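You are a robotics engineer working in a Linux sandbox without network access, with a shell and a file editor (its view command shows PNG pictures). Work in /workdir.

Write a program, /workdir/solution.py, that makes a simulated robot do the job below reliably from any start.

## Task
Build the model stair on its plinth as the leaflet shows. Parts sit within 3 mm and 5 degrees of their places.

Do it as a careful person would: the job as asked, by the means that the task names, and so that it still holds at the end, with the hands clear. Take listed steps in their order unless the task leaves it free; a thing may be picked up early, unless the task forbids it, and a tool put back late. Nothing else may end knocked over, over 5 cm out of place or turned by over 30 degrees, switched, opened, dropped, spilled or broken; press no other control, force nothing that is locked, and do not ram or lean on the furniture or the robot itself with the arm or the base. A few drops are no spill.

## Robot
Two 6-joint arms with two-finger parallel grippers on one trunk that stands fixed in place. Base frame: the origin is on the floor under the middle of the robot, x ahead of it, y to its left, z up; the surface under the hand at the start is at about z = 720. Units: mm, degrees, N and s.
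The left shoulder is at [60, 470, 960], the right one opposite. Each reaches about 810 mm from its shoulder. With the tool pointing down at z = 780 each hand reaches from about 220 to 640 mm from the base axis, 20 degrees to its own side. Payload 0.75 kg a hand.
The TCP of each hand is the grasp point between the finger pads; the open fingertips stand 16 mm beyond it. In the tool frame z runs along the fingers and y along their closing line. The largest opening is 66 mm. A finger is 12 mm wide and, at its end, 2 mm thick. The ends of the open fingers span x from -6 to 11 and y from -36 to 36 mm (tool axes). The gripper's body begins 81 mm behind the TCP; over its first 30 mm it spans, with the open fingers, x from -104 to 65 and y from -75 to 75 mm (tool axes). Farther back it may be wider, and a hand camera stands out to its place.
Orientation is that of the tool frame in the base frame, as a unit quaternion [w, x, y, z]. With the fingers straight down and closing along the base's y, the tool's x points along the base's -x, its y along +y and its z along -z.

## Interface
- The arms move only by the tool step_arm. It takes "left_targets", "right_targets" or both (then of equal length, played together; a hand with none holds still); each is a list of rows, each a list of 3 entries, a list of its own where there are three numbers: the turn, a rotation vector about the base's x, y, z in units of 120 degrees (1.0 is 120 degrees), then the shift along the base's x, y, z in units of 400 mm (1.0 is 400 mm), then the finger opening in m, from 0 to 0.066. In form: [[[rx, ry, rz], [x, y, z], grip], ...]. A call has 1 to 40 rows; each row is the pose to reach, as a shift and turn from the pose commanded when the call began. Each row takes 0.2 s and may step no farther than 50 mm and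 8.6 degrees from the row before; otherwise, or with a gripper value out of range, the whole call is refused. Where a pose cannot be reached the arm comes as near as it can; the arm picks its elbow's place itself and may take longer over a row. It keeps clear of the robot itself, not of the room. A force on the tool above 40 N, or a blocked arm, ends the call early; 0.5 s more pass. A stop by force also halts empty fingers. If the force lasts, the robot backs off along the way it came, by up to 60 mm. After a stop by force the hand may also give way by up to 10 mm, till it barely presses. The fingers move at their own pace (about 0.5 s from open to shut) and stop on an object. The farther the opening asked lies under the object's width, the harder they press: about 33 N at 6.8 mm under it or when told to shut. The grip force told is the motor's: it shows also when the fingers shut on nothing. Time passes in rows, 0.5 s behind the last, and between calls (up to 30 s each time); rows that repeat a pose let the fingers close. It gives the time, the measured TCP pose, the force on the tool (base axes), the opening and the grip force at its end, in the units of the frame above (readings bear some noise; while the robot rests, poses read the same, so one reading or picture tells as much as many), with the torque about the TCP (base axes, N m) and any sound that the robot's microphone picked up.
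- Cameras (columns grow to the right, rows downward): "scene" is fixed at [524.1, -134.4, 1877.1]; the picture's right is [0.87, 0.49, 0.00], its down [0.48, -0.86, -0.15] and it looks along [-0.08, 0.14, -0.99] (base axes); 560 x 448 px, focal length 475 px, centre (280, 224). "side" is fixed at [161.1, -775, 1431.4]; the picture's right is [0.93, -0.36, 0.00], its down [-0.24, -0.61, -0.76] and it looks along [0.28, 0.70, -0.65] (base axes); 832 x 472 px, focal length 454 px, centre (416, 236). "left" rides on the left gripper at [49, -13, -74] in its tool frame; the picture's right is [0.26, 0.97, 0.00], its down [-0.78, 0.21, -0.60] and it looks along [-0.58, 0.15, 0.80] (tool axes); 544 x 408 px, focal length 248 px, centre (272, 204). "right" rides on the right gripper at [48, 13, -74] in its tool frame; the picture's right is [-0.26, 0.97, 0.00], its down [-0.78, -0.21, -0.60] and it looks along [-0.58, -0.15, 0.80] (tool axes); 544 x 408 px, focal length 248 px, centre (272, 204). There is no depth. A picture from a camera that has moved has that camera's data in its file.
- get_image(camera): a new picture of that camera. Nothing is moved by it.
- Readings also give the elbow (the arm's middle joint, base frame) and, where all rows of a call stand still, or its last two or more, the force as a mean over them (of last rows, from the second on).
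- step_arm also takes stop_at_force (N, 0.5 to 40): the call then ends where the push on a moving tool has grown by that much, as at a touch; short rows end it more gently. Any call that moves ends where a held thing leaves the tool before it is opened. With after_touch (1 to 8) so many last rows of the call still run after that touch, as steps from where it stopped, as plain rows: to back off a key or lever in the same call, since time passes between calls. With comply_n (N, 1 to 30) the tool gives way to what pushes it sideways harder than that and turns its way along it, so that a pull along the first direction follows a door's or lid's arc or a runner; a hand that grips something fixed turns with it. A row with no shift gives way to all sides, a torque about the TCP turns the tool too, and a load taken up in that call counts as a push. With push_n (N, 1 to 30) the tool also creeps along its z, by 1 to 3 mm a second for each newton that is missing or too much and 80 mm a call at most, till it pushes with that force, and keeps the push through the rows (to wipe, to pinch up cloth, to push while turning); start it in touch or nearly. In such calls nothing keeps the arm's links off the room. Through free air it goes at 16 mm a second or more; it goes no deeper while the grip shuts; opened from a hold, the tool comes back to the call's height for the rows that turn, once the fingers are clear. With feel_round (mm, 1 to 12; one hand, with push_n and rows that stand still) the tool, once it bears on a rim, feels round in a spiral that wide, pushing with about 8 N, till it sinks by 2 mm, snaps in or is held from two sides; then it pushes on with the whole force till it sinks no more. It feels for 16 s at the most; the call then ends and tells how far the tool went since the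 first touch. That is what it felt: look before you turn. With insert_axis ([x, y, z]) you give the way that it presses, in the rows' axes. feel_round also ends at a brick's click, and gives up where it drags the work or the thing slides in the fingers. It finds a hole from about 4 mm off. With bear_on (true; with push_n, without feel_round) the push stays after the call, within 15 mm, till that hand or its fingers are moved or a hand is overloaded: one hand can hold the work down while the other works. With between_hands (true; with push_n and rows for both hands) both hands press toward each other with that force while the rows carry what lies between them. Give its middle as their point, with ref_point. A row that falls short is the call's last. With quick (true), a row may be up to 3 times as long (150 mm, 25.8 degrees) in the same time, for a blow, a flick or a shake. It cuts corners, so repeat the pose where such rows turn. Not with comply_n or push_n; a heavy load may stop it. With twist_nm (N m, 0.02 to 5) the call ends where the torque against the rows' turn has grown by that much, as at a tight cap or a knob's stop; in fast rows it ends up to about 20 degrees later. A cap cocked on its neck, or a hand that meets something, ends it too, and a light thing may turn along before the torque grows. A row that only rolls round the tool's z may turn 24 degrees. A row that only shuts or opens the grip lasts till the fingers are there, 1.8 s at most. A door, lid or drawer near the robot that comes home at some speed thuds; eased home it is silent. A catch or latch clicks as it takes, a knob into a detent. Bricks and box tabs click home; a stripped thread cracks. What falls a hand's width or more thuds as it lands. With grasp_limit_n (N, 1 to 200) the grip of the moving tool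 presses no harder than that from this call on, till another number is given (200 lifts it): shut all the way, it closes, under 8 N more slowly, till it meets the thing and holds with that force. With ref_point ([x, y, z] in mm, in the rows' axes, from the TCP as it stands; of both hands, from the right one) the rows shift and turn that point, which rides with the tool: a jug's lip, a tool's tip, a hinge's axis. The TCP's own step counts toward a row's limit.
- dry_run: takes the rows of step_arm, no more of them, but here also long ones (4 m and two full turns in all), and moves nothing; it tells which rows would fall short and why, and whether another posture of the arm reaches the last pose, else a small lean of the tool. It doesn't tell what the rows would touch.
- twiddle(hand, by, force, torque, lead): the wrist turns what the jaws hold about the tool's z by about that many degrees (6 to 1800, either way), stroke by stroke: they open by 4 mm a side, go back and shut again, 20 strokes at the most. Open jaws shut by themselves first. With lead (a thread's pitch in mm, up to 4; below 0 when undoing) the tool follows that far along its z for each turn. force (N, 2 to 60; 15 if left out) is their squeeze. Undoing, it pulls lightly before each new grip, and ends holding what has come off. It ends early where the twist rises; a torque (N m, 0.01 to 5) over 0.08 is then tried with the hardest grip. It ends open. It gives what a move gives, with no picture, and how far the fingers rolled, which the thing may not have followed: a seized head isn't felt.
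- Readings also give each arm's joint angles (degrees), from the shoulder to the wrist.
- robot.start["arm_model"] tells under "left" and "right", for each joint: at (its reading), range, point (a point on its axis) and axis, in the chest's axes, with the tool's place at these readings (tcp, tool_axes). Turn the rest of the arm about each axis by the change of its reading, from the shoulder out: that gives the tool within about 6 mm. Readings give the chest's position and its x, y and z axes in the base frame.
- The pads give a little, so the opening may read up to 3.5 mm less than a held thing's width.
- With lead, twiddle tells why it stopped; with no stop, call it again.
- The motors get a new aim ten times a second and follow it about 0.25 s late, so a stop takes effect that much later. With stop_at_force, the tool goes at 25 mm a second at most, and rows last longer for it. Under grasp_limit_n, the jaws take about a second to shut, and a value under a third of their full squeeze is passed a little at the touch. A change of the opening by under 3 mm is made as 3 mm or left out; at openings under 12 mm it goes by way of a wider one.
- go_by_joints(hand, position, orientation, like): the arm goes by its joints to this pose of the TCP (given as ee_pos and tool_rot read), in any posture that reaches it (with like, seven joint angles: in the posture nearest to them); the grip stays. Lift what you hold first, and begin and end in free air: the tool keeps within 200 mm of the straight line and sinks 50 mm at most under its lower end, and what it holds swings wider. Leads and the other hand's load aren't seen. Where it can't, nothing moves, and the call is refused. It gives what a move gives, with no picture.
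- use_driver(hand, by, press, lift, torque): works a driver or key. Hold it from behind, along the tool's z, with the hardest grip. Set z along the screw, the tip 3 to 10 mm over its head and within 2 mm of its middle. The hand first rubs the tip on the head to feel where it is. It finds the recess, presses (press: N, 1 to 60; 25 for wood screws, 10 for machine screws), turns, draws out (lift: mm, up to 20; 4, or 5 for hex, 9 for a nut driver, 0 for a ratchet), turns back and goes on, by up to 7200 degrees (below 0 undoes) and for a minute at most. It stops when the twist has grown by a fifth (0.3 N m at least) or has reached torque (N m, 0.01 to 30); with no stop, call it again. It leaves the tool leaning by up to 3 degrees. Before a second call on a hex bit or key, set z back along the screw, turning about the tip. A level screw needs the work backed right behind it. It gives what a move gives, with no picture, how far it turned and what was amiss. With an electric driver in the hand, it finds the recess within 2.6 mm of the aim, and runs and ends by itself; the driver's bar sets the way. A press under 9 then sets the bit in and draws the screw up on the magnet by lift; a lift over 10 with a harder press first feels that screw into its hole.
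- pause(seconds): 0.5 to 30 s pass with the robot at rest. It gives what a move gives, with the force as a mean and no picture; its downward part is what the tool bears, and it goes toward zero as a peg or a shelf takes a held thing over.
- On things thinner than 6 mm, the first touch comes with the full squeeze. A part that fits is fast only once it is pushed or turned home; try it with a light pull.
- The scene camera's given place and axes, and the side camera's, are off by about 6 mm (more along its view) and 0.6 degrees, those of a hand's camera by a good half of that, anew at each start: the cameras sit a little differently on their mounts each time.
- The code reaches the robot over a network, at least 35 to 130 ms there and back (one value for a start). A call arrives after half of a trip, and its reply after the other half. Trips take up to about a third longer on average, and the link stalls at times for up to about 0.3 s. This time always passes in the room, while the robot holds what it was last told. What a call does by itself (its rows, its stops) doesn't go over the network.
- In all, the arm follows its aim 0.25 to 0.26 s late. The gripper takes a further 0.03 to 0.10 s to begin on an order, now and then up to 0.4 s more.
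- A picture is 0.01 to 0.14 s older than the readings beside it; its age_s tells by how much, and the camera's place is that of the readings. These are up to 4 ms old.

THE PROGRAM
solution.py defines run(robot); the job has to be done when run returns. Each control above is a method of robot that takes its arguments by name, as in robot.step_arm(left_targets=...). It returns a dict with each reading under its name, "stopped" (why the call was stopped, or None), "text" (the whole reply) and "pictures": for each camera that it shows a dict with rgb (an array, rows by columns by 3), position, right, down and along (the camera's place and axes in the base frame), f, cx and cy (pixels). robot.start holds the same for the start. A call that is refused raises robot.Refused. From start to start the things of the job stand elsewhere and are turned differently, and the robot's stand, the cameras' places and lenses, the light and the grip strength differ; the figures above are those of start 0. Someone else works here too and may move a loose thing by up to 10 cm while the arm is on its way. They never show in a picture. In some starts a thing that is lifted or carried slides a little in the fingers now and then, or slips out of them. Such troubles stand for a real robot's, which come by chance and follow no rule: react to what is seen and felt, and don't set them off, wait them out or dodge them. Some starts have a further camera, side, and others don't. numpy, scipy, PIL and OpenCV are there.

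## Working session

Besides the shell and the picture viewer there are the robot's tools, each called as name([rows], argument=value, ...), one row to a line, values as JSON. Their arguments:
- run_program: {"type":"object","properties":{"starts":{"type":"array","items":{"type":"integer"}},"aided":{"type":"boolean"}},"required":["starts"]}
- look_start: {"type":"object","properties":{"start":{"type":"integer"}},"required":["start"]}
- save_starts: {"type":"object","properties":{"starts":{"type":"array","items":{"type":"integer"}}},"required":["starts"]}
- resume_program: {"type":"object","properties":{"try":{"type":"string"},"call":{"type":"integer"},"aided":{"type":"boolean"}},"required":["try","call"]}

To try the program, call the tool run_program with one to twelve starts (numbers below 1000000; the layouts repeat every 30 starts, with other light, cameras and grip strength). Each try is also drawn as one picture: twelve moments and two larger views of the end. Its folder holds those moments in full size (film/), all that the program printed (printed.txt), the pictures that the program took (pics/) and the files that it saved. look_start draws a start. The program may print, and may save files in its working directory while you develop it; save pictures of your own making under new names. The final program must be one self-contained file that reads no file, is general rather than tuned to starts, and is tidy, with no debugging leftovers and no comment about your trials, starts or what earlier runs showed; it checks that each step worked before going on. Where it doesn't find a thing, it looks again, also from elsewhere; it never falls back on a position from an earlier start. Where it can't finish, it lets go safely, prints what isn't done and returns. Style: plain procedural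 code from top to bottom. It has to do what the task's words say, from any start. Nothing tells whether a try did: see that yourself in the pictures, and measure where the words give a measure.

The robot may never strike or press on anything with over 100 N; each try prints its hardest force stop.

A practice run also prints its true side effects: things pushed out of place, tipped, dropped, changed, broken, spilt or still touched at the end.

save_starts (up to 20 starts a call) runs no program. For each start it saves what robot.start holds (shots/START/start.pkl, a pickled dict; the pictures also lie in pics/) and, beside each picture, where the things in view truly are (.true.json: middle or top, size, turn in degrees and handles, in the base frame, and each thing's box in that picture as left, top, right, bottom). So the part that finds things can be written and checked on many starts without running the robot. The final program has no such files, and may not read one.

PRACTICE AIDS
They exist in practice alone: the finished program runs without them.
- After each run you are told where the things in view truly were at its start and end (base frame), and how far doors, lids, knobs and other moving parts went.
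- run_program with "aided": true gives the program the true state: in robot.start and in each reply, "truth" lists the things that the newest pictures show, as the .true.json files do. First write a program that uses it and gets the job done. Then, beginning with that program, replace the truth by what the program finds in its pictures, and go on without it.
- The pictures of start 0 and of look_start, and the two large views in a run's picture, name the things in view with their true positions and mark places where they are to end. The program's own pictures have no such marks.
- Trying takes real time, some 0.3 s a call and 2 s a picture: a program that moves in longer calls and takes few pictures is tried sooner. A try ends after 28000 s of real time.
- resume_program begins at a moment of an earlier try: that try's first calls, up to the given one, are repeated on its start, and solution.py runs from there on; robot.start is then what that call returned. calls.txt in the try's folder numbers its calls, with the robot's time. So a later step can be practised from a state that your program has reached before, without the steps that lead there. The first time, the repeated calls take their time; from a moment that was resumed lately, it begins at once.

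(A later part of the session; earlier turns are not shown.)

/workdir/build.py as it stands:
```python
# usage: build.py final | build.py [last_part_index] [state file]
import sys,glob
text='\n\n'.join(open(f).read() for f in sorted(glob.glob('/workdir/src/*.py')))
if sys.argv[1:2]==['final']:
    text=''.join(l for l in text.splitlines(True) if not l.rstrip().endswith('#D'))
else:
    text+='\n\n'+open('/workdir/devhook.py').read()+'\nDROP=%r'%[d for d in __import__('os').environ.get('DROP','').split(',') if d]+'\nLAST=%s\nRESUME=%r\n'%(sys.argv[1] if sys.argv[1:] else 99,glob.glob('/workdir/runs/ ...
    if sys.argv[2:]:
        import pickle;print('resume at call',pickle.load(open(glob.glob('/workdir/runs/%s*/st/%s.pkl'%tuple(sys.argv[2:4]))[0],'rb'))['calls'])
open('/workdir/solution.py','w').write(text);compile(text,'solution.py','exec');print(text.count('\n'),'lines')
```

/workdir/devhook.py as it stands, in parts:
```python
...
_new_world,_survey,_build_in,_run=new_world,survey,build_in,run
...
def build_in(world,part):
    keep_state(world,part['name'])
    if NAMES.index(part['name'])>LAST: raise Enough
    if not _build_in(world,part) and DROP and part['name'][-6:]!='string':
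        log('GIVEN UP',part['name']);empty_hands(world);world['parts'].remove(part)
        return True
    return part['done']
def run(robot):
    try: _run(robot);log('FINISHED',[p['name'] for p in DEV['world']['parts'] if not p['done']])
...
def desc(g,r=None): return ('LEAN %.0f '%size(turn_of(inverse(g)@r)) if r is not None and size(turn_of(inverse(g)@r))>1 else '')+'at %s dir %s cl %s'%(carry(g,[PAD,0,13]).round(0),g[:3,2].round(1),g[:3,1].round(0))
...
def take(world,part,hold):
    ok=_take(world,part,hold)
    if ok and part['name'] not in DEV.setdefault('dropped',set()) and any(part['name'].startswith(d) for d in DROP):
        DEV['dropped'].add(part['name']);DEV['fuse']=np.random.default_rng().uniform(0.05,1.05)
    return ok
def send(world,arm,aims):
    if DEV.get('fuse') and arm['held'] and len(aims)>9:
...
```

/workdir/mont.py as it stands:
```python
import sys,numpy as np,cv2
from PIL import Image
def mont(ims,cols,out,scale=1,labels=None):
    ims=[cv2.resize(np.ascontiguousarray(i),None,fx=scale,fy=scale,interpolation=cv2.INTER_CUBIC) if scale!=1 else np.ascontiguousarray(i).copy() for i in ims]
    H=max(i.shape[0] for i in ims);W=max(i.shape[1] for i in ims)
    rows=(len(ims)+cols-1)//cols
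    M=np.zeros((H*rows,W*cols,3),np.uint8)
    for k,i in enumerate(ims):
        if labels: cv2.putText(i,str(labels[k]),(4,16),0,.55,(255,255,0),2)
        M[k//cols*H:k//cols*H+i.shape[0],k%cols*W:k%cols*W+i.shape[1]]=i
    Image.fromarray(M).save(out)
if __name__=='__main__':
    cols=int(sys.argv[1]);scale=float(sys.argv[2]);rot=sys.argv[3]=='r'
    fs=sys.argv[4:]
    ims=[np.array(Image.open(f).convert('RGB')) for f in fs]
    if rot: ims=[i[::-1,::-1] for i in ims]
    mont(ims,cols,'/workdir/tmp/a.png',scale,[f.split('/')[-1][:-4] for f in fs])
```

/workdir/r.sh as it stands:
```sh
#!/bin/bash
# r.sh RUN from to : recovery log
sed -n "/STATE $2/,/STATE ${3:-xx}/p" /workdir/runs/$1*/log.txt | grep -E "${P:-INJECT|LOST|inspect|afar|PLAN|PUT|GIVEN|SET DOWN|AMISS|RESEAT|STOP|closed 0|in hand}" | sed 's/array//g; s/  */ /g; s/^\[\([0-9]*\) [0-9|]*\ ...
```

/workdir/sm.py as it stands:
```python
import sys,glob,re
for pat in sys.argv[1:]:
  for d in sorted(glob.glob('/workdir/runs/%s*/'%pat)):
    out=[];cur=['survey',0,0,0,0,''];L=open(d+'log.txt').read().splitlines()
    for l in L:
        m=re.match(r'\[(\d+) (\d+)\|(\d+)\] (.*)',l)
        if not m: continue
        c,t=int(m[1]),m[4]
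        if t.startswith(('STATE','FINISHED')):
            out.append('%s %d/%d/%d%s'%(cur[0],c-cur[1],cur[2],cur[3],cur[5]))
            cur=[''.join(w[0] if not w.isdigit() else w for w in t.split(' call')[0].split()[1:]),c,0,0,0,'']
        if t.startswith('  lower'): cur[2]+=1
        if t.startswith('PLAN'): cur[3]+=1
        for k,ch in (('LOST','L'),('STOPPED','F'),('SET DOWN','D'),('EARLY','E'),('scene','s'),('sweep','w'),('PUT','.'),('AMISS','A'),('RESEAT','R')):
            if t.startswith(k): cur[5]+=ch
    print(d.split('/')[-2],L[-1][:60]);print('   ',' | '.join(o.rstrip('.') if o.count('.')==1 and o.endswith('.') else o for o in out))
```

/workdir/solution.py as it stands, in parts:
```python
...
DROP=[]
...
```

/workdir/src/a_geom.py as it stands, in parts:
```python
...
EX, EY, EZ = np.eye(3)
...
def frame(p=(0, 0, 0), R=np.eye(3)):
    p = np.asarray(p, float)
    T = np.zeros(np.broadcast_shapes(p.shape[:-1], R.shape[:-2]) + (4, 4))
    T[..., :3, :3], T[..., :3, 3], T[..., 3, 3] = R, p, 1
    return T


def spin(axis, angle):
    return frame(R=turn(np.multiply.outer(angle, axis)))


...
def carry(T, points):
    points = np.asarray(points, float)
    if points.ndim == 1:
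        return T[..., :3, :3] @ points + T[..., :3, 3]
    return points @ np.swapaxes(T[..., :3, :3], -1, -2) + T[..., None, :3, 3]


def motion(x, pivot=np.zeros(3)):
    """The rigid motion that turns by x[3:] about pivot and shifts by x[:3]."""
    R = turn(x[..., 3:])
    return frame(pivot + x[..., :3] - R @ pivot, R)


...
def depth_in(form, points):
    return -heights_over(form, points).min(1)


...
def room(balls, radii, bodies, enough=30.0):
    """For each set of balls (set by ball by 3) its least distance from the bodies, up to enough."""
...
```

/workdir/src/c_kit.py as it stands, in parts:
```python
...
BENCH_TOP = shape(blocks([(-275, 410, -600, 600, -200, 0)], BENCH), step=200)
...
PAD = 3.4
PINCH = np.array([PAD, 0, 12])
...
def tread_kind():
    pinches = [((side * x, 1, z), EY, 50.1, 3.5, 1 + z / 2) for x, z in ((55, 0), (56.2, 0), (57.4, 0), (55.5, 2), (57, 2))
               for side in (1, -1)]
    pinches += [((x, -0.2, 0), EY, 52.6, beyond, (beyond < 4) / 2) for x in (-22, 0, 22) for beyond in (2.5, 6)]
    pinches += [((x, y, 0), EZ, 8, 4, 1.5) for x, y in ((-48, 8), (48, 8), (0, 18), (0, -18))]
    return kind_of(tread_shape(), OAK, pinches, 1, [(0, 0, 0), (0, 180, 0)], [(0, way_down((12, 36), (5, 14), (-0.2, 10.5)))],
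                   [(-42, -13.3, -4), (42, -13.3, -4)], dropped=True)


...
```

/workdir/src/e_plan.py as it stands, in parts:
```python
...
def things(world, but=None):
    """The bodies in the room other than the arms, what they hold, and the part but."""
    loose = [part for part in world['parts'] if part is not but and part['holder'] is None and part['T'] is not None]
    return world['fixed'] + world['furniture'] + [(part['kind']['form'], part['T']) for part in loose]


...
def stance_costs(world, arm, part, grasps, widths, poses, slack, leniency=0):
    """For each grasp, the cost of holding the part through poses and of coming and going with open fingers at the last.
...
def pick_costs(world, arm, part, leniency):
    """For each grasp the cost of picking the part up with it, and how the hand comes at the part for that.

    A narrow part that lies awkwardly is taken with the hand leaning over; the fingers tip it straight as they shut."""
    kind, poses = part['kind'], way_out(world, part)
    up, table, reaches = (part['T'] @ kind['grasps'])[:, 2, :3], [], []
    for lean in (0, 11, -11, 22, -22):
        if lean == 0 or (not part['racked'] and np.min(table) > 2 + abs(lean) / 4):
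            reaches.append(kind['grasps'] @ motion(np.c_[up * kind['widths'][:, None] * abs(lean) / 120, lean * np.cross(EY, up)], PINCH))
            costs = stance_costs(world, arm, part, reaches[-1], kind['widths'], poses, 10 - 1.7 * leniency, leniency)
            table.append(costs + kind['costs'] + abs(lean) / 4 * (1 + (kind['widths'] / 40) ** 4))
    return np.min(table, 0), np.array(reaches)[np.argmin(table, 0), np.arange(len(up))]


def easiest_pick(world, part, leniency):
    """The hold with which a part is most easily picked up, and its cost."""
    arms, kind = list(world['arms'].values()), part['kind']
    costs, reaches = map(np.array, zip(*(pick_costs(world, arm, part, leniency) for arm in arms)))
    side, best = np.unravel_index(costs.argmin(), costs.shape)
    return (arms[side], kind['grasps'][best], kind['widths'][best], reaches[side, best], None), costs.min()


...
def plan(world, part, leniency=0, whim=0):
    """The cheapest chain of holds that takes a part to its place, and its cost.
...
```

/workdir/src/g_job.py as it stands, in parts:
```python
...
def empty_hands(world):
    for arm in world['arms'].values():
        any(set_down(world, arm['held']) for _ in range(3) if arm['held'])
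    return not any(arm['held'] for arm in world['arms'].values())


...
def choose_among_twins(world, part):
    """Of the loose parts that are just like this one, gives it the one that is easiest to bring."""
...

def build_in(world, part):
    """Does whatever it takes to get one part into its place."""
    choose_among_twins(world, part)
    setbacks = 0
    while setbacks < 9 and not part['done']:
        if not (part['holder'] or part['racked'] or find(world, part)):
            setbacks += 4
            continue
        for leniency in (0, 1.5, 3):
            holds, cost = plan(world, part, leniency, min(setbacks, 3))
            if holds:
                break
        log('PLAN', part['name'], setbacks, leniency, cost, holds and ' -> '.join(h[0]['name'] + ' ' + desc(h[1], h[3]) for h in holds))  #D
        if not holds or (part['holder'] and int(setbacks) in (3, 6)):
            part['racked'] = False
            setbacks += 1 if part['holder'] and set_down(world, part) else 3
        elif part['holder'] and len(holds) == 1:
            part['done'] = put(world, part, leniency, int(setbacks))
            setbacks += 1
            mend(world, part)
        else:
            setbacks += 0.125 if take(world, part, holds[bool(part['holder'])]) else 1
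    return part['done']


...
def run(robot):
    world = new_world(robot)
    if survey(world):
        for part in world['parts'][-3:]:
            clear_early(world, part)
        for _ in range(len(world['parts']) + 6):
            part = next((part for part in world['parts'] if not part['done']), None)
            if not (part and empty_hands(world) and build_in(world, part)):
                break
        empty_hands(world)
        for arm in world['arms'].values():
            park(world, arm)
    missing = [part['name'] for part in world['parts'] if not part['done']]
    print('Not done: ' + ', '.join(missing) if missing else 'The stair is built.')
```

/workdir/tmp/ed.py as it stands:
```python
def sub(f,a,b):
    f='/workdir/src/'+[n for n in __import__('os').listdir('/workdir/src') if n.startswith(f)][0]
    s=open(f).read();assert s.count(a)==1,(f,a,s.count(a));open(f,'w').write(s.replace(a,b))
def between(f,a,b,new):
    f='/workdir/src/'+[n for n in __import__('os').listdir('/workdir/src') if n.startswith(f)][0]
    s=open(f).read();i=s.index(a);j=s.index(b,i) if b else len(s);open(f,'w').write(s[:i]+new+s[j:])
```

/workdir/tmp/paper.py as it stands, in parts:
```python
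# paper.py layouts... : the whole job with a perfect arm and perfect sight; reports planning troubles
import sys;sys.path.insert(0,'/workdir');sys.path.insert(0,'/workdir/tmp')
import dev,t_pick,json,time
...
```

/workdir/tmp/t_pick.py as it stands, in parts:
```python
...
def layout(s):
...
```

```bash
cd /workdir; cat > tmp/e.py <<'EOF'
import sys; sys.path.insert(0,'/workdir/tmp')
from ed import *
sub('c','''    pinches = [((side * x, 1, z), EY, 50.1, 3.5, 1 + z / 2) for x, z in ((55, 0), (56.2, 0), (57.4, 0), (55.5, 2), (57, 2))
               for side in (1, -1)]
''','''    ends = [(55, 0), (56.2, 0), (57.4, 0), (55.5, 2), (57, 2), (55, -2), (56.5, -2)]
    pinches = [((side * x, 1, z), EY, 50.1, 3.5, 1 + abs(z) / 2) for x, z in ends for side in (1, -1)]
''')
between('e','    up, table, reaches = ','def easiest_pick','''    up, widths, table, reaches = (part['T'] @ kind['grasps'])[:, 2, :3], kind['widths'], [], []
    for lean in (0, 11, -11, 22, -22):
        if lean == 0 or (not part['racked'] and np.min(table) > 2 + abs(lean) / 4):
            reach = kind['grasps'] @ motion(np.c_[up * widths[:, None] * abs(lean) / 120, lean * np.cross(EY, up)], PINCH)
            costs = stance_costs(world, arm, part, reach, widths, poses, 10 - 1.7 * leniency, leniency)
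            for side in (1, -1) if lean else ():
                tips = carry(reach, (PAD, 0, 14)) + side * reach[:, :3, 1] * (widths[:, None] / 2 - 2)
                costs[depth_in(kind['form'], tips) < -1] = np.inf
            table.append(costs + kind['costs'] + abs(lean) / 4 * (1 + (widths / 40) ** 4))
            reaches.append(reach)
    return np.min(table, 0), np.array(reaches)[np.argmin(table, 0), np.arange(len(up))]


''')
sub('g','''def build_in(world, part):
    """Does whatever it takes to get one part into its place."""
    choose_among_twins(world, part)
    setbacks = 0
    while setbacks < 9 and not part['done']:
''','''def next_part(world):
    return next((part for part in world['parts'] if not part['done']), None)


def build_in(world, part):
    """Works at getting the next part into its place until another one is next; tells whether it came to that."""
    choose_among_twins(world, part)
    setbacks = 0
    while setbacks < 9 and part is next_part(world):
''')
sub('g','''holds[bool(part['holder'])]) else 1
    return part['done']
''','''holds[bool(part['holder'])]) else 1
    return part is not next_part(world)
''')
sub('g','''            part = next((part for part in world['parts'] if not part['done']), None)
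            if not (part and empty_hands(world) and build_in(world, part)):
''','''            if not (next_part(world) and empty_hands(world) and build_in(world, next_part(world))):
''')
s=open('/workdir/devhook.py').read()
s=s.replace('''    if not _build_in(world,part) and DROP and part['name'][-6:]!='string':''','''    ok=_build_in(world,part)
    if not ok and DROP and part['name'][-6:]!='string':''').replace("    return part['done']\ndef run","    return ok\ndef run")
open('/workdir/devhook.py','w').write(s)
EOF
python3 tmp/e.py; python3 build.py; cat tmp/t_pick.py; cat tmp/paper.py
```

```text
2062 lines
import sys;sys.path.insert(0,'/workdir')
from dev import *
import json
DEV['quiet']=True
PARTS=parts_list()
def layout(s):
    th=json.load(open('/workdir/shots/%d/pics/000_scene.true.json'%s))['things']
    st=[t for t in th if t['name']=='plain string'][0]['centre'];o=np.array([st[0],st[1]+309,720])
    w=dict(parts=[dict(p) for p in PARTS],fixed=[(f,np.eye(4)) for f in [PLINTH]+RACKS]);load_state(w,'/workdir/runs/035_start3/st/plain_string.pkl')
    w['parts']=[dict(p) for p in PARTS];w['errors'][:]=0;w['base']=frame(-o);w['furniture']=[(BENCH_TOP,np.eye(4)),(STAND,w['base'])]
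    for n,a in w['arms'].items(): a.update(base=w['base']@frame(SHOULDERS[n]),q=PARK.copy())
    r=[t for t in th if t['name']=='handrail'][0];p=w['parts'][16];R=spin(EZ,r['yaw']+90)
    p['T']=frame((np.array(r['centre'])-o)*(1,1,0))@R@frame(-p['kind']['middle']*(1,1,0))
    for p,t in zip(w['parts'][6:10],[t for t in th if t['name']=='tread']): p['T']=frame(np.array(t['centre'])-o)@spin(EZ,t['yaw']+90)
    return w
if __name__=='__main__':
  for s in map(int,sys.argv[1:]) if sys.argv[1:] else range(30):
    w=layout(s);p=w['parts'][16];later=dict(w,parts=[dict(q,T=q['place']) for q in w['parts'][:16]]+w['parts'][16:])
    h,c=easiest_pick(later,p,0);h0,c0=easiest_pick(w,p,0)
    hs,cc=plan(later,p)
    print(s,'later %.1f early %.1f'%(c,c0),'plan %.1f'%cc,hs and ' -> '.join(x[0]['name']+' '+desc(x[1],x[3]) for x in hs),flush=True)
# paper.py layouts... : the whole job with a perfect arm and perfect sight; reports planning troubles
import sys;sys.path.insert(0,'/workdir');sys.path.insert(0,'/workdir/tmp')
import dev,t_pick,json,time
from dev import *
G=dev.__dict__;OUT=[];W={}
def drive(w,a,path,pace): a['q']=np.array(path[-1]);return True
def set_fingers(w,a,o): a['opening']=o;a['width']=o or W['w']-0.8
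_pinch=G['pinch']
def pinch(w,p,a,g,width,r): W['w']=width;return _pinch(w,p,a,g,width,r)
_travel=G['travel']
def travel(w,a,*goals):
    ok=_travel(w,a,*goals)
    if not ok: OUT.append('NOROUTE(%s,%d)'%(sys._getframe(1).f_code.co_name,len(goals)))
    return ok
def log(*a):
    if a[0]=='PLAN' and (a[2]==0 or a[3]>0 or a[2]>=1): OUT.append('%s %.0f%s%s'%(''.join(x[0] for x in a[1].split()),a[4],'/%d'%a[5].count('->') if a[5] and '->' in a[5] else '',' LEN%.1f'%a[3] if a[3] else '')+(' SB%.1f'%a[2] if a[2] else ''))
    if a[0] in('SET DOWN','EARLY'): OUT.append('%s:%s'%(a[0],a[1]))
    if a[0]=='travel' and a[3]<1 and a[4]: OUT.append('b%.1f'%a[3])
def short_of(w,p,eyes,goal,enough): return carry(pose_of(w,p)-goal,p['kind']['feet'])*(1,1,1)
def find(w,p):
    if p['T'] is not None and p['T'][2,2]<0.99: p['T']=draped(w,p,p['T'])
    return p['T'] is not None
G.update(drive=drive,set_fingers=set_fingers,pinch=pinch,travel=travel,log=log,look=lambda *a:0.8,locate=lambda *a:0.8,short_of=short_of,find=find,mend=lambda *a:None,learn=lambda *a:None,
  watch_post=lambda w,p,a,b:[PARK],build_in=G['_build_in'])
for s in map(int,sys.argv[1:]):
    t=time.time();w=t_pick.layout(s);OUT.clear();G['CHANCE']=np.random.default_rng()
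    d=[load_shot(r,3)['poses'] for r in []]
    for p,T in zip(w['parts'][17:],((-228,-47,0),(-197,-262,0))): p['T']=frame(T)
    for a in w['arms'].values(): a.update(held=None,width=66,opening=66)
    for p in w['parts'][16:17]: G['clear_early'](w,p)
    for p in w['parts'][:17]:
        if not G['build_in'](w,p): OUT.append('FAILED '+p['name']);break
    print(s,w['base'][:2,3].round(),'%.0fs'%(time.time()-t),' | '.join(OUT),flush=True)
```

```bash
cd /workdir; cat > tmp/t_fall.py <<'EOF'
# t_fall.py idx n : plans for a part lying at random
import sys;sys.path.insert(0,'/workdir');sys.path.insert(0,'/workdir/tmp')
import t_pick,time
from dev import *
k,n=int(sys.argv[1]),int(sys.argv[2]);rng=np.random.default_rng(int(sys.argv[3]) if sys.argv[3:] else 0)
for i in range(n):
    s=rng.integers(30);w=t_pick.layout(s);p=w['parts'][k];kind=p['kind']
    for a in w['arms'].values(): a.update(held=None,width=66,opening=66)
    for q in w['parts'][:k]: q.update(T=q['place'],done=True)
    p.update(racked=False,T=None);r=i%len(kind['rests'])
    while True:
        T=frame(rng.uniform((-240,-330,0),(130,330,0)))@spin(EZ,rng.uniform(0,360))@kind['rests'][r]
        if room(carry(T[None],kind['skin']),0,[b for b in things(w,p) if b[0] is not BENCH_TOP])[0]>3: break
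    p['T']=T;t=time.time()
    for len_ in (0,1.5,3):
        hs,c=plan(w,p,len_)
        if hs: break
    print(s,'rest',r,carry(T,kind['middle']).round(),'len',len_,'%.1f %.0fs'%(c,time.time()-t),hs and ' -> '.join(x[0]['name'][0]+' '+desc(x[1],x[3]).split(' dir')[0] for x in hs).replace('  ',' ').replace('. ',' '),flush=True)
EOF
export OMP_NUM_THREADS=1; python3 tmp/t_fall.py 7 14 > tmp/o1.txt & python3 tmp/t_fall.py 1 16 > tmp/o2.txt; wait; cat tmp/o1.txt tmp/o2.txt
```

```text
25 rest 0 [-218. -108.    4.] len 0 11.3 1s r at [22 -0 0.] -> l at [-57  1 -0.]
19 rest 1 [128. 296.   4.] len 0 17.9 1s l at [-22 -0 -0.] -> r at [19 -0 1.] -> l at [-57  1 -0.]
12 rest 0 [123. 302.   4.] len 0 18.9 1s l at [-55  1  2.] -> r at [20 -0 2.] -> l at [-57  1 -0.]
14 rest 1 [ 89. 213.   4.] len 3 inf 2s None
26 rest 0 [-215. -103.    4.] len 0 11.2 1s r at [-22 -0  0.] -> l at [-57  1 -0.]
24 rest 1 [-186.  -62.    4.] len 0 11.9 1s r at [ 0 -0 -0.] -> l at [-57  1 -0.]
17 rest 0 [128. 186.   4.] len 0 13.3 1s l at [57 1 2.] -> r at [-57  1 -0.]
24 rest 1 [-213. -318.    4.] len 3 27.4 4s r at [-57  1  0.] -> l at [57 1 -0.]
15 rest 0 [-200.  -32.    4.] len 0 13.0 1s l at [57 1 2.] -> r at [-57  1 -0.]
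29 rest 1 [ 98. 213.   4.] len 0 17.5 1s l at [-22 -0 -0.] -> r at [19 -0 -1.] -> l at [-57  1 -0.]
28 rest 0 [-205. -327.    4.] len 1.5 22.2 3s r at [ 0 -0 0.] -> l at [21 -0 3.] -> r at [-57  1 -0.]
2 rest 1 [124. 222.   4.] len 0 12.4 1s l at [55 1 -2.] -> r at [-57  1 -0.]
10 rest 0 [-196.    4.    4.] len 0 9.8 0s r at [-57  1  2.]
18 rest 1 [-212.   34.    4.] len 0 12.9 1s r at [56 1 -2.] -> l at [-57  1 -0.]
25 rest 0 [106. 208.  65.] len 0 28.2 0s l at [ 0 -66 117.] -> r at [ 0 -25 15.] -> l at [ 0 -21 60.] -> r at [ 0 -66 117.]
19 rest 1 [120. 257.   7.] len 0 14.6 2s l at [ 0 -66 117.] -> r at [ 0 -25 15.] -> l at [ 0 -15 79.]
9 rest 2 [-208.  -69.    7.] len 0 10.9 1s r at [ 0 -66 114.] -> l at [ 0 -16 79.]
6 rest 3 [-213. -284.   88.] len 0 4.0 2s l at [ 0 24 49.]
29 rest 0 [123. 227.  65.] len 0 0.4 2s l at [ 0 -15 79.]
14 rest 1 [-192. -275.    7.] len 0 21.7 0s r at [ 0 71 16.] -> l at [ 0 -66 117.]
25 rest 2 [-231. -208.    7.] len 0 22.8 0s r at [ 0 -66 114.] -> l at [ 0 -26 15.] -> r at [ 0 -66 117.]
14 rest 3 [-197. -167.   88.] len 0 16.3 0s r at [ 0 -26 15.] -> l at [ 0 -66 117.]
7 rest 0 [-229. -286.   65.] len 0 0.4 0s r at [ 0 -15 79.]
26 rest 1 [-212.  -80.    7.] len 0 10.4 1s r at [ 0 -66 117.] -> l at [ 0 -16 79.]
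13 rest 2 [-121.  -11.    7.] len 0 10.2 1s r at [ 0 -66 117.] -> l at [ 0 -16 79.]
19 rest 3 [-204. -237.   88.] len 0 7.4 2s r at [ 0 -21 60.] -> l at [ 0 -34 79.]
26 rest 0 [-209. -217.   65.] len 0 7.8 1s r at [ 0 -56 109.] -> l at [ 0 -16 79.]
1 rest 1 [ 118. -104.    7.] len 1.5 22.5 2s r LEAN 11 at [ 0 71 16.] -> l at [ 0 -16 79.]
3 rest 2 [-219. -174.    7.] len 0 24.3 0s r at [ 0 -66 117.] -> l at [ 0 -25 15.] -> r at [ 0 -66 117.]
23 rest 3 [-212. -313.   88.] len 0 13.9 1s r at [ 0 -21 60.] -> l at [ 0 -25 15.] -> r at [ 0 -56 109.]
```

```bash
cd /workdir; DROP="plain,bored" python3 build.py 1
```

```text
2062 lines
```

run_program(starts=[23,25,27,28], aided=true)

```text
start 23: the program ran to its end; ended at 478 s after 138 calls; force stops 0; side effects: none; picture: runs/039_start23/film.png
truly, at the start (base frame, mm): plain string middle [515.0, -360.0, 790.0], turned -90.0 degrees; bored string middle [575.0, -360.0, 790.0], turned -90.0 degrees; riser middle [515.0, 272.0, 739.0], turned -90.0 degrees; tread middle [357.0, 337.0, 732.0], turned -90.0 degrees; spindle middle [405.0, -285.0, 786.0], turned -90.0 degrees; riser middle [515.0, 234.0, 739.0], turned -90.0 degrees; tread middle [362.0, 249.0, 732.0], turned -94.0 degrees; spindle middle [405.0, -325.0, 786.0], turned -90.0 degrees; riser middle [515.0, 196.0, 739.0], turned -90.0 degrees; tread middle [360.0, 161.0, 732.0], turned -88.0 degrees; spindle middle [405.0, -365.0, 786.0], turned -90.0 degrees; riser middle [515.0, 158.0, 739.0], turned -90.0 degrees; tread middle [352.0, 90.0, 732.0], turned -90.0 degrees; spindle middle [405.0, -405.0, 786.0], turned -90.0 degrees; handrail middle [309.0, -145.0, 728.0], turned 75.0 degrees; short newel post middle [357.0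, -480.0, 804.0], turned -90.0 degrees
truly, at the end (base frame, mm): plain string middle [473.0, -51.0, 796.0], turned -90.0 degrees; bored string middle [596.0, -45.0, 749.0], turned -107.0 degrees; riser middle [515.0, 272.0, 739.0], turned -90.0 degrees; tread middle [357.0, 337.0, 732.0], turned -90.0 degrees; spindle middle [405.0, -285.0, 786.0], turned -90.0 degrees; riser middle [515.0, 234.0, 739.0], turned -90.0 degrees; tread middle [362.0, 249.0, 732.0], turned -94.0 degrees; spindle middle [405.0, -325.0, 786.0], turned -90.0 degrees; riser middle [515.0, 196.0, 739.0], turned -90.0 degrees; tread middle [360.0, 161.0, 732.0], turned -88.0 degrees; spindle middle [405.0, -365.0, 786.0], turned -90.0 degrees; riser middle [515.0, 158.0, 739.0], turned -90.0 degrees; tread middle [352.0, 90.0, 732.0], turned -90.0 degrees; spindle middle [405.0, -405.0, 786.0], turned -90.0 degrees; handrail middle [309.0, -145.0, 728.0], turned 75.0 degrees; short newel post middle [357.0, -480.0, 804.0], turned -90.0 degrees
Not done: bored string, riser 1, riser 2, riser 3, riser 4, tread 1, tread 2, tread 3, tread 4, short post, tall post, spindle 1, spindle 2, spindle 3, spindle 4, handrail, lower cap, upper cap

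start 25: the program ran to its end; ended at 1034 s after 293 calls; force stops 0; side effects: none; picture: runs/039_start25/film.png
truly, at the start (base frame, mm): plain string middle [565.0, -310.0, 790.0], turned -90.0 degrees; bored string middle [625.0, -310.0, 790.0], turned -90.0 degrees; riser middle [565.0, 322.0, 739.0], turned -90.0 degrees; tread middle [393.0, 389.0, 732.0], turned -94.0 degrees; spindle middle [455.0, -235.0, 786.0], turned -90.0 degrees; riser middle [565.0, 284.0, 739.0], turned -90.0 degrees; tread middle [391.0, 305.0, 732.0], turned -91.0 degrees; spindle middle [455.0, -275.0, 786.0], turned -90.0 degrees; riser middle [565.0, 246.0, 739.0], turned -90.0 degrees; tread middle [400.0, 229.0, 732.0], turned -96.0 degrees; spindle middle [455.0, -315.0, 786.0], turned -90.0 degrees; riser middle [565.0, 208.0, 739.0], turned -90.0 degrees; tread middle [416.0, 145.0, 732.0], turned -89.0 degrees; spindle middle [455.0, -355.0, 786.0], turned -90.0 degrees; handrail middle [439.0, -56.0, 728.0], turned -97.0 degrees; short newel post middle [407.0, -430.0, 804.0], turned -90.0 degrees
truly, at the end (base frame, mm): plain string middle [523.0, -1.0, 796.0], turned -90.0 degrees; bored string middle [607.0, -1.0, 796.0], turned -90.0 degrees; riser middle [565.0, 322.0, 739.0], turned -90.0 degrees; tread middle [393.0, 389.0, 732.0], turned -94.0 degrees; spindle middle [455.0, -235.0, 786.0], turned -90.0 degrees; riser middle [565.0, 284.0, 739.0], turned -90.0 degrees; tread middle [391.0, 305.0, 732.0], turned -91.0 degrees; spindle middle [455.0, -275.0, 786.0], turned -91.0 degrees; riser middle [565.0, 246.0, 739.0], turned -90.0 degrees; tread middle [400.0, 229.0, 732.0], turned -96.0 degrees; spindle middle [455.0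, -315.0, 786.0], turned 11.0 degrees; riser middle [565.0, 208.0, 739.0], turned -90.0 degrees; tread middle [416.0, 145.0, 732.0], turned -89.0 degrees; spindle middle [455.0, -355.0, 786.0], turned -91.0 degrees; handrail middle [439.0, -56.0, 728.0], turned -97.0 degrees; short newel post middle [407.0, -430.0, 804.0], turned -90.0 degrees

start 27: the program ran to its end; ended at 568 s after 210 calls; force stops 0; side effects: none; picture: runs/039_start27/film.png
truly, at the start (base frame, mm): plain string middle [465.0, -310.0, 790.0], turned -90.0 degrees; bored string middle [525.0, -310.0, 790.0], turned -90.0 degrees; riser middle [465.0, 322.0, 739.0], turned -90.0 degrees; tread middle [311.0, 387.0, 732.0], turned -85.0 degrees; spindle middle [355.0, -235.0, 786.0], turned -90.0 degrees; riser middle [465.0, 284.0, 739.0], turned -90.0 degrees; tread middle [311.0, 308.0, 732.0], turned -86.0 degrees; spindle middle [355.0, -275.0, 786.0], turned -90.0 degrees; riser middle [465.0, 246.0, 739.0], turned -90.0 degrees; tread middle [293.0, 216.0, 732.0], turned -93.0 degrees; spindle middle [355.0, -315.0, 786.0], turned -90.0 degrees; riser middle [465.0, 208.0, 739.0], turned -90.0 degrees; tread middle [299.0, 140.0, 732.0], turned -94.0 degrees; spindle middle [355.0, -355.0, 786.0], turned -90.0 degrees; handrail middle [300.0, -30.0, 728.0], turned 111.0 degrees; short newel post middle [307.0, -430.0, 804.0], turned -90.0 degrees
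truly, at the end (base frame, mm): plain string middle [423.0, -1.0, 796.0], turned -90.0 degrees; bored string middle [507.0, -1.0, 796.0], turned -90.0 degrees; riser middle [465.0, 322.0, 739.0], turned -90.0 degrees; tread middle [311.0, 387.0, 732.0], turned -85.0 degrees; spindle middle [355.0, -235.0, 786.0], turned -90.0 degrees; riser middle [465.0, 284.0, 739.0], turned -90.0 degrees; tread middle [311.0, 308.0, 732.0], turned -86.0 degrees; spindle middle [355.0, -275.0, 786.0], turned -90.0 degrees; riser middle [465.0, 246.0, 739.0], turned -90.0 degrees; tread middle [293.0, 216.0, 732.0], turned -93.0 degrees; spindle middle [355.0, -315.0, 786.0], turned -90.0 degrees; riser middle [466.0, 208.0, 739.0], turned -90.0 degrees; tread middle [299.0, 140.0, 732.0], turned -94.0 degrees; spindle middle [355.0, -355.0, 786.0], turned -90.0 degrees; handrail middle [300.0, -30.0, 728.0], turned 111.0 degrees; short newel post middle [307.0, -430.0, 804.0], turned -90.0 degrees

start 28: the program ran to its end; ended at 704 s after 238 calls; force stops 0; side effects: none; picture: runs/039_start28/film.png
truly, at the start (base frame, mm): plain string middle [465.0, -360.0, 790.0], turned -90.0 degrees; bored string middle [525.0, -360.0, 790.0], turned -90.0 degrees; riser middle [465.0, 272.0, 739.0], turned -90.0 degrees; tread middle [296.0, 342.0, 732.0], turned -90.0 degrees; spindle middle [355.0, -285.0, 786.0], turned -90.0 degrees; riser middle [465.0, 234.0, 739.0], turned -90.0 degrees; tread middle [305.0, 254.0, 732.0], turned -93.0 degrees; spindle middle [355.0, -325.0, 786.0], turned -90.0 degrees; riser middle [465.0, 196.0, 739.0], turned -90.0 degrees; tread middle [305.0, 172.0, 732.0], turned -83.0 degrees; spindle middle [355.0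, -365.0, 786.0], turned -90.0 degrees; riser middle [465.0, 158.0, 739.0], turned -90.0 degrees; tread middle [302.0, 90.0, 732.0], turned -90.0 degrees; spindle middle [355.0, -405.0, 786.0], turned -90.0 degrees; handrail middle [359.0, -112.0, 728.0], turned -85.0 degrees; short newel post middle [307.0, -480.0, 804.0], turned -90.0 degrees
truly, at the end (base frame, mm): plain string middle [423.0, -51.0, 796.0], turned -90.0 degrees; bored string middle [507.0, -51.0, 796.0], turned -90.0 degrees; riser middle [465.0, 272.0, 739.0], turned -90.0 degrees; tread middle [296.0, 342.0, 732.0], turned -90.0 degrees; spindle middle [355.0, -285.0, 786.0], turned -90.0 degrees; riser middle [465.0, 234.0, 739.0], turned -90.0 degrees; tread middle [305.0, 254.0, 732.0], turned -93.0 degrees; spindle middle [355.0, -325.0, 786.0], turned -90.0 degrees; riser middle [465.0, 196.0, 739.0], turned -90.0 degrees; tread middle [305.0, 172.0, 732.0], turned -83.0 degrees; spindle middle [355.0, -365.0, 786.0], turned -90.0 degrees; riser middle [465.0, 158.0, 739.0], turned -90.0 degrees; tread middle [302.0, 90.0, 732.0], turned -90.0 degrees; spindle middle [355.0, -405.0, 786.0], turned -89.0 degrees; handrail middle [359.0, -112.0, 728.0], turned -85.0 degrees; short newel post middle [307.0, -480.0, 804.0], turned -89.0 degrees
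```

```bash
cd /workdir; python3 sm.py 039; W=140 ./r.sh 039_start23 "bored string"; python3 vw.py 039_start23 -z $(ls runs/039_start23/vw | sed 's/.pkl//' | sort -n | tail -6)
```

```text
039_start23 [138 478|390] FINISHED ['bored string', 'riser 1', 'riser 2'
    survey 25/0/0 | ps 76/2/5Ls | bs 37/0/5Ls
039_start25 [293 1033|783] STATE riser 1 call 293
    survey 27/0/0 | ps 80/3/5Ls | bs 186/2/6Lswwwwwwwwwwswwwwwwwwww
039_start27 [210 567|453] STATE riser 1 call 210
    survey 38/0/0EEE | ps 76/2/5Ls | bs 96/2/6LsLFs
039_start28 [238 702|543] STATE riser 1 call 238
    survey 26/0/0 | ps 105/6/5Ls | bs 107/2/4Lswwwwwwwwwwsww
101 PLAN bored string 0 0 2.16 right at [0 -56 109] dir [0 0.3 -0.9] cl [1 0 0]
113 in hand 0.54 [1.19 0.01 0.46 -0.29 -0.16 -0.49] 13.6
113 PLAN bored string 0.12 0 0.27 right at [-0 -57 109] dir [-0 0.3 -0.9] cl [1 -0 -0]
114 INJECT 22 24
117 LOST bored string 0.0 [41.09 12.51 48.25]
121 afar V4 bored string [0.67 0.3 0.24 0.18 0.14 0.13] [13 89 -13] [83 5 26] 
124 inspect V5 bored string [0.65 0.65 0.63 0.28 0.13 0.1 ] [13 89 -13] [81 7 29] 
127 inspect V6 bored string [0.71 0.7 0.69 0.69 0.21 0.2 ] [13 89 -13] [81 6 29] 
127 PLAN bored string 1.12 3 inf None
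130 inspect V7 bored string [0.64 0.64 0.27 0.11 0.08 0.06] [13 89 -13] [81 7 29] 
133 inspect V8 bored string [0.68 0.68 0.68 0.68 0.68 0.67] [13 89 -13] [81 6 29] 
133 PLAN bored string 4.12 3 inf None
135 inspect V9 bored string [0.69 0.69 0.67 0.35 0.14 0.11] [14 88 -12] [81 6 29] 
137 inspect V10 bored string [0.7 0.7 0.7 0.7 0.7 0.31] [13 88 -13] [81 6 29] 
137 PLAN bored string 7.12 3 inf None
```

View /workdir/tmp/a.png

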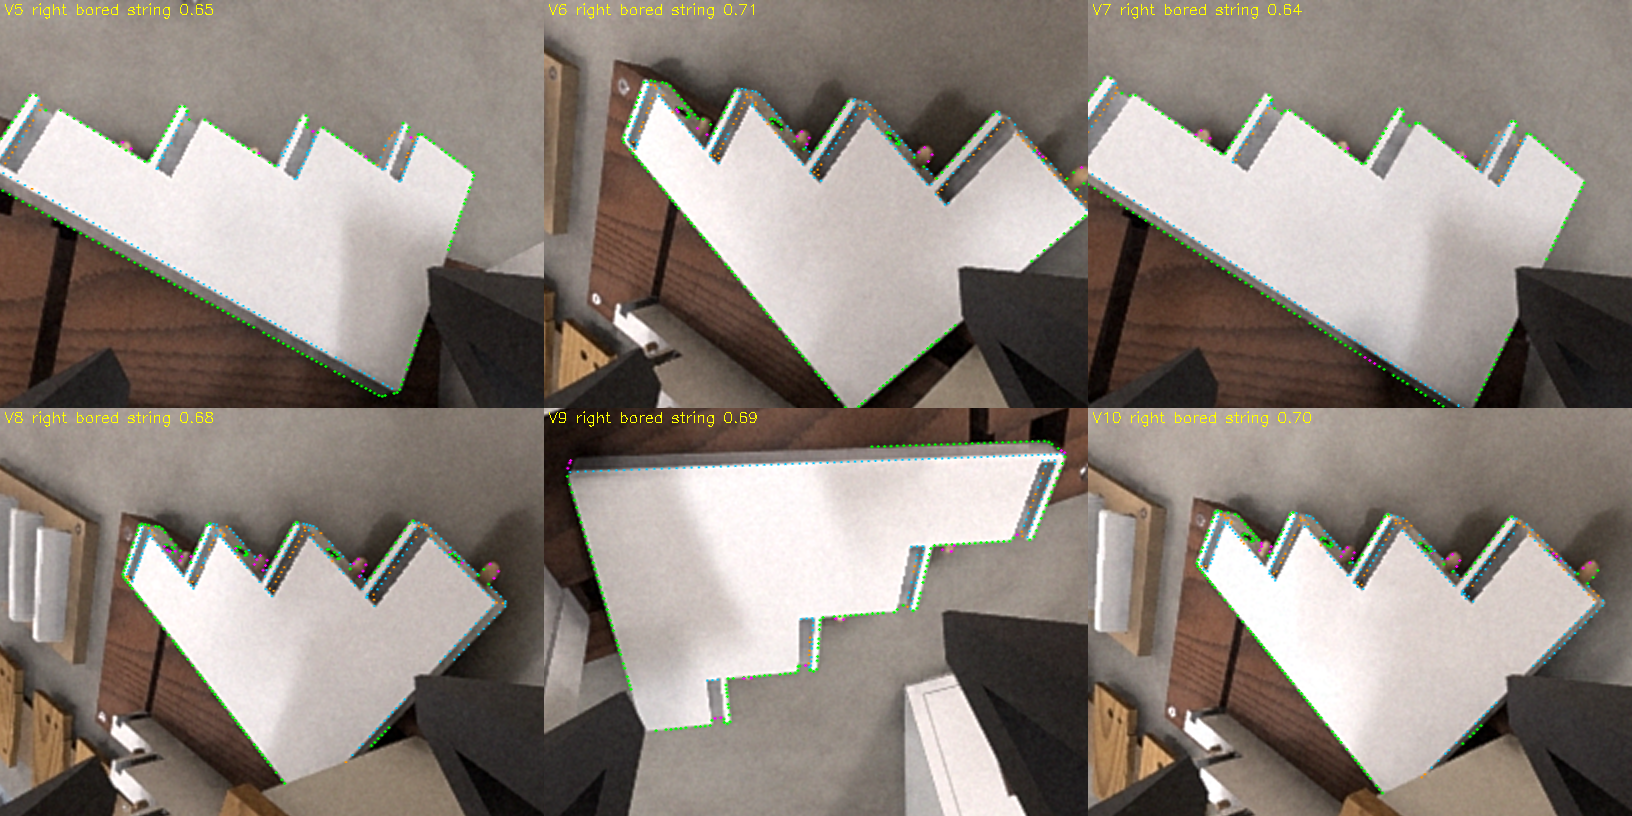

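```bash
cd /workdir; T='s/x/x/' W=170 ./r.sh 039_start25 "bored string" | grep -v "0\.0[0-9] 0" | head -24;  T='s/x/x/' W=170 ./r.sh 039_start28 "bored string" | grep -v "\[0\.0[0-9] 0"| head -14; grep -E "EARLY|SET DOWN" runs/039_start27/log.txt | cut -c1-170
```

```text
107 PLAN bored string 0 0 20.6 right at [0 -14 79] dir [0 0.5 -0.9] cl [1 0 0] -> left at [0 -26 15] dir [0 -0.6 0.8] cl [-1 -0 -0] -> right at [0 -66 117] dir [0.8 0 -0.
124 in hand 0.53 [0.18 -0.12 -0.26 -0.39 0.19 -0.28] 13.6
124 PLAN bored string 0.12 0 20.58 right at [0 -15 79] dir [-0 0.5 -0.9] cl [1 -0 -0] -> left at [0 -25 15] dir [0 0.3 0.9] cl [1 0 0] -> right at [0 -66 117] dir [0.8 0 
125 INJECT 26 41
128 LOST bored string 0.0 [-146.03 124.85 172.85]
136 afar V6 bored string [0.21 0.15 0.12 0.11 0.11 0.06] [8 -128 -127] [-82 -249 88] TRUE [([-43, -10, 83]), ([-71, -306, 30])]
160 afar V16 bored string [0 0] [0 0 0] [60 -309 71] TRUE [([-43, -10, 83]), ([-71, -306, 30])]
180 afar V24 bored string [0.25 0.2 0.16 0.13 0.13 0.07] [10 1 -176] [-76 -324 67] TRUE [([-43, -10, 83]), ([-71, -306, 30])]
194 inspect V29 bored string [0.28 0.28 0.28 0.28 0.28 0.13] [0 147 -42] [-69 -297 23] TRUE [([-43, -10, 83]), ([-71, -306, 30])]
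196 inspect V30 bored string [0.31 0.31 0.31 0.31 0.31 0.08] [0 147 -43] [-69 -297 23] TRUE [([-43, -10, 83]), ([-71, -306, 30])]
211 afar V36 bored string [0 0] [0 0 0] [60 -309 71] TRUE [([-43, -10, 83]), ([-71, -306, 30])]
213 afar V37 bored string [0 0] [0 0 0] [60 -309 71] TRUE [([-43, -10, 83]), ([-71, -306, 30])]
223 PLAN bored string 5.12 0 24.45 right at [0 -73 15] dir [0 0.5 0.9] cl [-1 -0 0] -> left at [0 -16 80] dir [0 -0.9 -0.3] cl [-1 0 -0] -> right at [0 -66 114] dir [0.8 
237 PLAN bored string 5.25 0 22.79 right at [0 -74 14] dir [-0 0.5 0.9] cl [-1 0 -0] -> left at [0 -16 79] dir [0 -0.8 -0.6] cl [-1 0 -0] -> right at [0 -66 114] dir [0.8
251 in hand 0.68 [1.59 0.02 -0.38 -0.1 -0.04 -0.35] 13.6
251 PLAN bored string 5.38 0 14.83 left at [0 -15 78] dir [0 -0.8 -0.6] cl [-1 0 -0] -> right at [0 -66 117] dir [0.8 0 -0.6] cl [-0 -1 -0]
269 PLAN bored string 5.5 0 4.84 right at [1 -66 116] dir [0.8 0 -0.6] cl [0 -1 -0]
131 PLAN bored string 0 0 0.36 right at [0 -15 79] dir [0 0.3 -0.9] cl [1 0 0]
146 in hand 0.47 [0.44 0.05 0.17 0.77 -0.19 0.25] 13.6
146 PLAN bored string 0.12 0 0.03 right at [-0 -15 79] dir [0 0.3 -0.9] cl [1 -0 0]
147 INJECT 6 26
150 LOST bored string 0.0 [46.61 11.15 53.42]
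165 afar V8 bored string [0.11 0.05 0.03 0.03 0.02 0.02] [90 1 0] [92 77 88] TRUE [([-53, -10, 61]), ([86, -163, 49])]
170 afar V10 bored string [0.21 0.1 0.09 0.06 0.05 0.04] [125 -5 125] [4 459 7] TRUE [([-53, -10, 61]), ([86, -163, 49])]
173 inspect V11 bored string [0 0 0] [127 -1 127] [4 448 7] TRUE [([-53, -10, 61]), ([86, -163, 49])]
188 afar V17 bored string [0.1 0.09 0.08 0.07 0.06 0.04] [-30 -89 -21] [-32 429 24] TRUE [([-53, -10, 61]), ([86, -163, 49])]
191 inspect V18 bored string [0 0 0] [-30 -91 -20] [-31 431 24] TRUE [([-53, -10, 61]), ([86, -163, 49])]
195 afar V20 bored string [0.18 0.05 0.04 0.04 0.04 0.03] [-0 0 4] [115 -217 65] TRUE [([-53, -10, 61]), ([86, -163, 49])]
197 inspect V21 bored string [0.11 0.05 0.05 0.04 0.02 0.02] [-70 69 71] [167 -174 7] TRUE [([-53, -10, 61]), ([86, -163, 49])]
199 inspect V22 bored string [0.14 0.11 0.1 0.09 0.09 0.06] [-121 4 120] [74 249 24] TRUE [([-53, -10, 61]), ([86, -163, 49])]
201 afar V23 bored string [0.4 0.06 0.05 0.04 0.02 0.02] [-0 -0 2] [99 -151 65] TRUE [([-53, -10, 61]), ([87, -162, 49])]
[26 80|55] EARLY lower cap 0 7.91 inf left LEAN 11 at [-1. -0. 23.] dir [-0.8 -0.  -0.6] cl [ 0. -1.  0.]
[36 125|96] EARLY lower cap 0 inf inf left at [-8.  0.  5.] dir [0. 0. 1.] cl [0. 1. 0.]
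[38 143|110] EARLY lower cap 1.5 inf inf left at [-8.  0.  5.] dir [0. 0. 1.] cl [0. 1. 0.]
```

```bash
cd /workdir; sed -n '/calibrated right/,/STATE/p' runs/039_start27/log.txt | grep -v -E "travel" | sed 's/array//g; s/  */ /g' | cut -c1-190; grep survey runs/039_start27/log.txt | tail -3 | cut -c1-200; python3 vw.py 039_start27 -z 1 2 3 4 5 6
```

```text
[23 68|45] calibrated right 4 [ 0.24 0.07 0.23 0.2 -0.37 0.18 -7.25 -7.44 -22.35 0.01 -0.03 0.08 0.38 0.19 0.39 0.03 0. 0. 0.05 -0.21 -0.01 -0.01 0.03 -0.01]
[26 80|51] #12 right None n 322 q 0.83 x [ 0.23 0.33 -0.37 0.1 0.06 0.02] sd [0.11 0.18 0.22 0.1 0.12 0.1 ]
[26 80|54] inspect V1 lower cap [0.6 0.59 0.57 0.56 0.56 0.56] [ -0. -0. 174.] [97. -9. 17.] TRUE []
[26 80|54] #13 right lower cap n 119 q 0.76 x [-0. -0.01 0.02 0.02 -0.06 0.01] sd [0.37 0.37 0.59 0.5 0.5 1.15]
[26 80|55] EARLY lower cap 0 7.91 inf left LEAN 11 at [-1. -0. 23.] dir [-0.8 -0. -0.6] cl [ 0. -1. 0.]
[30 98|62] #14 left None n 293 q 0.77 x [ 0.17 -0.06 0.2 -0.05 -0.01 0.06] sd [0.27 0.33 0.19 0.11 0.18 0.18]
[30 98|62] wider lower cap 0.03 0.02 [-0.21 1.2 0.11 -0.05 -0.04 0.03]
[30 98|62] wider lower cap 0.03 0.22 [-8.54 15.98 -6.45 -2. 0.21 1.61]
[30 98|62] #15 left lower cap n 67 q 0.03 x [-0.01 -0.01 -0.01 -0.01 -0. 0.01] sd [0.56 0.53 0.35 0.52 0.53 0.63]
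[34 117|71] wider None 0.63 0.63 [ 0.18 0.52 -0.69 -0.18 0.58 0.01]
[34 117|71] #16 right None n 460 q 0.62 x [ 0.09 0.45 -0.58 -0.15 0.25 0.01] sd [0.19 0.12 0.16 0.09 0.14 0.11]
[34 117|73] inspect V2 lower cap [0.63 0.63 0.62 0.62 0.61 0.61] [-0. -0. 80.] [113. -97. 18.] TRUE []
[36 125|77] wider None 0.64 0.65 [ 0.2 -0.18 0.53 0.07 0.01 -0.04]
[36 125|77] #17 right None n 95 q 0.63 x [ 0.2 0.02 0.35 -0. -0.1 -0.05] sd [0.26 0.4 0.43 0.17 0.15 0.16]
[36 125|94] inspect V3 lower cap [0.67 0.67 0.67 0.67 0.67 0.66] [ -0. -0. 170.] [113. -97. 17.] TRUE []
[36 125|94] #18 right lower cap n 112 q 0.8 x [-0.02 -0.18 -0.2 -0.03 -0.04 -0.21] sd [0.49 0.8 0.59 0.52 0.49 1.31]
[36 125|96] EARLY lower cap 0 inf inf left at [-8. 0. 5.] dir [0. 0. 1.] cl [0. 1. 0.]
[38 143|105] wider None 0.65 0.65 [-0.05 0.17 -0.02 0.03 -0.26 -0.08]
[38 143|105] #19 right None n 485 q 0.65 x [-0.01 0.19 -0.09 0. -0.14 -0.06] sd [0.16 0.15 0.14 0.12 0.12 0.1 ]
[38 143|109] inspect V4 lower cap [0.64 0.64 0.64 0.64 0.64 0.63] [ -0. -0. 170.] [113. -97. 17.] TRUE []
[38 143|109] #20 right lower cap n 133 q 0.79 x [ 0.04 -0.01 -0.02 -0.02 -0.01 0. ] sd [0.19 0.66 0.46 0.5 0.46 0.96]
[38 143|110] EARLY lower cap 1.5 inf inf left at [-8. 0. 5.] dir [0. 0. 1.] cl [0. 1. 0.]
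[38 143|112] STATE plain string call 38
[6 10|18] survey handrail [0.4  0.39 0.37 0.37 0.32] (array([-162.98,  -33.83,    0.13]), array([   0.09,   -0.08, -159.37]))
[6 10|19] survey lower cap [0.42 0.4  0.4  0.36 0.34] (array([96.67, -9.26,  0.01]), array([  0.  ,   0.02, 172.91]))
[6 10|20] survey upper cap [0.4  0.39 0.38 0.38 0.37] (array([-215.58, -355.47,    0.12]), array([ -0.02,   0.  , -54.43]))
```

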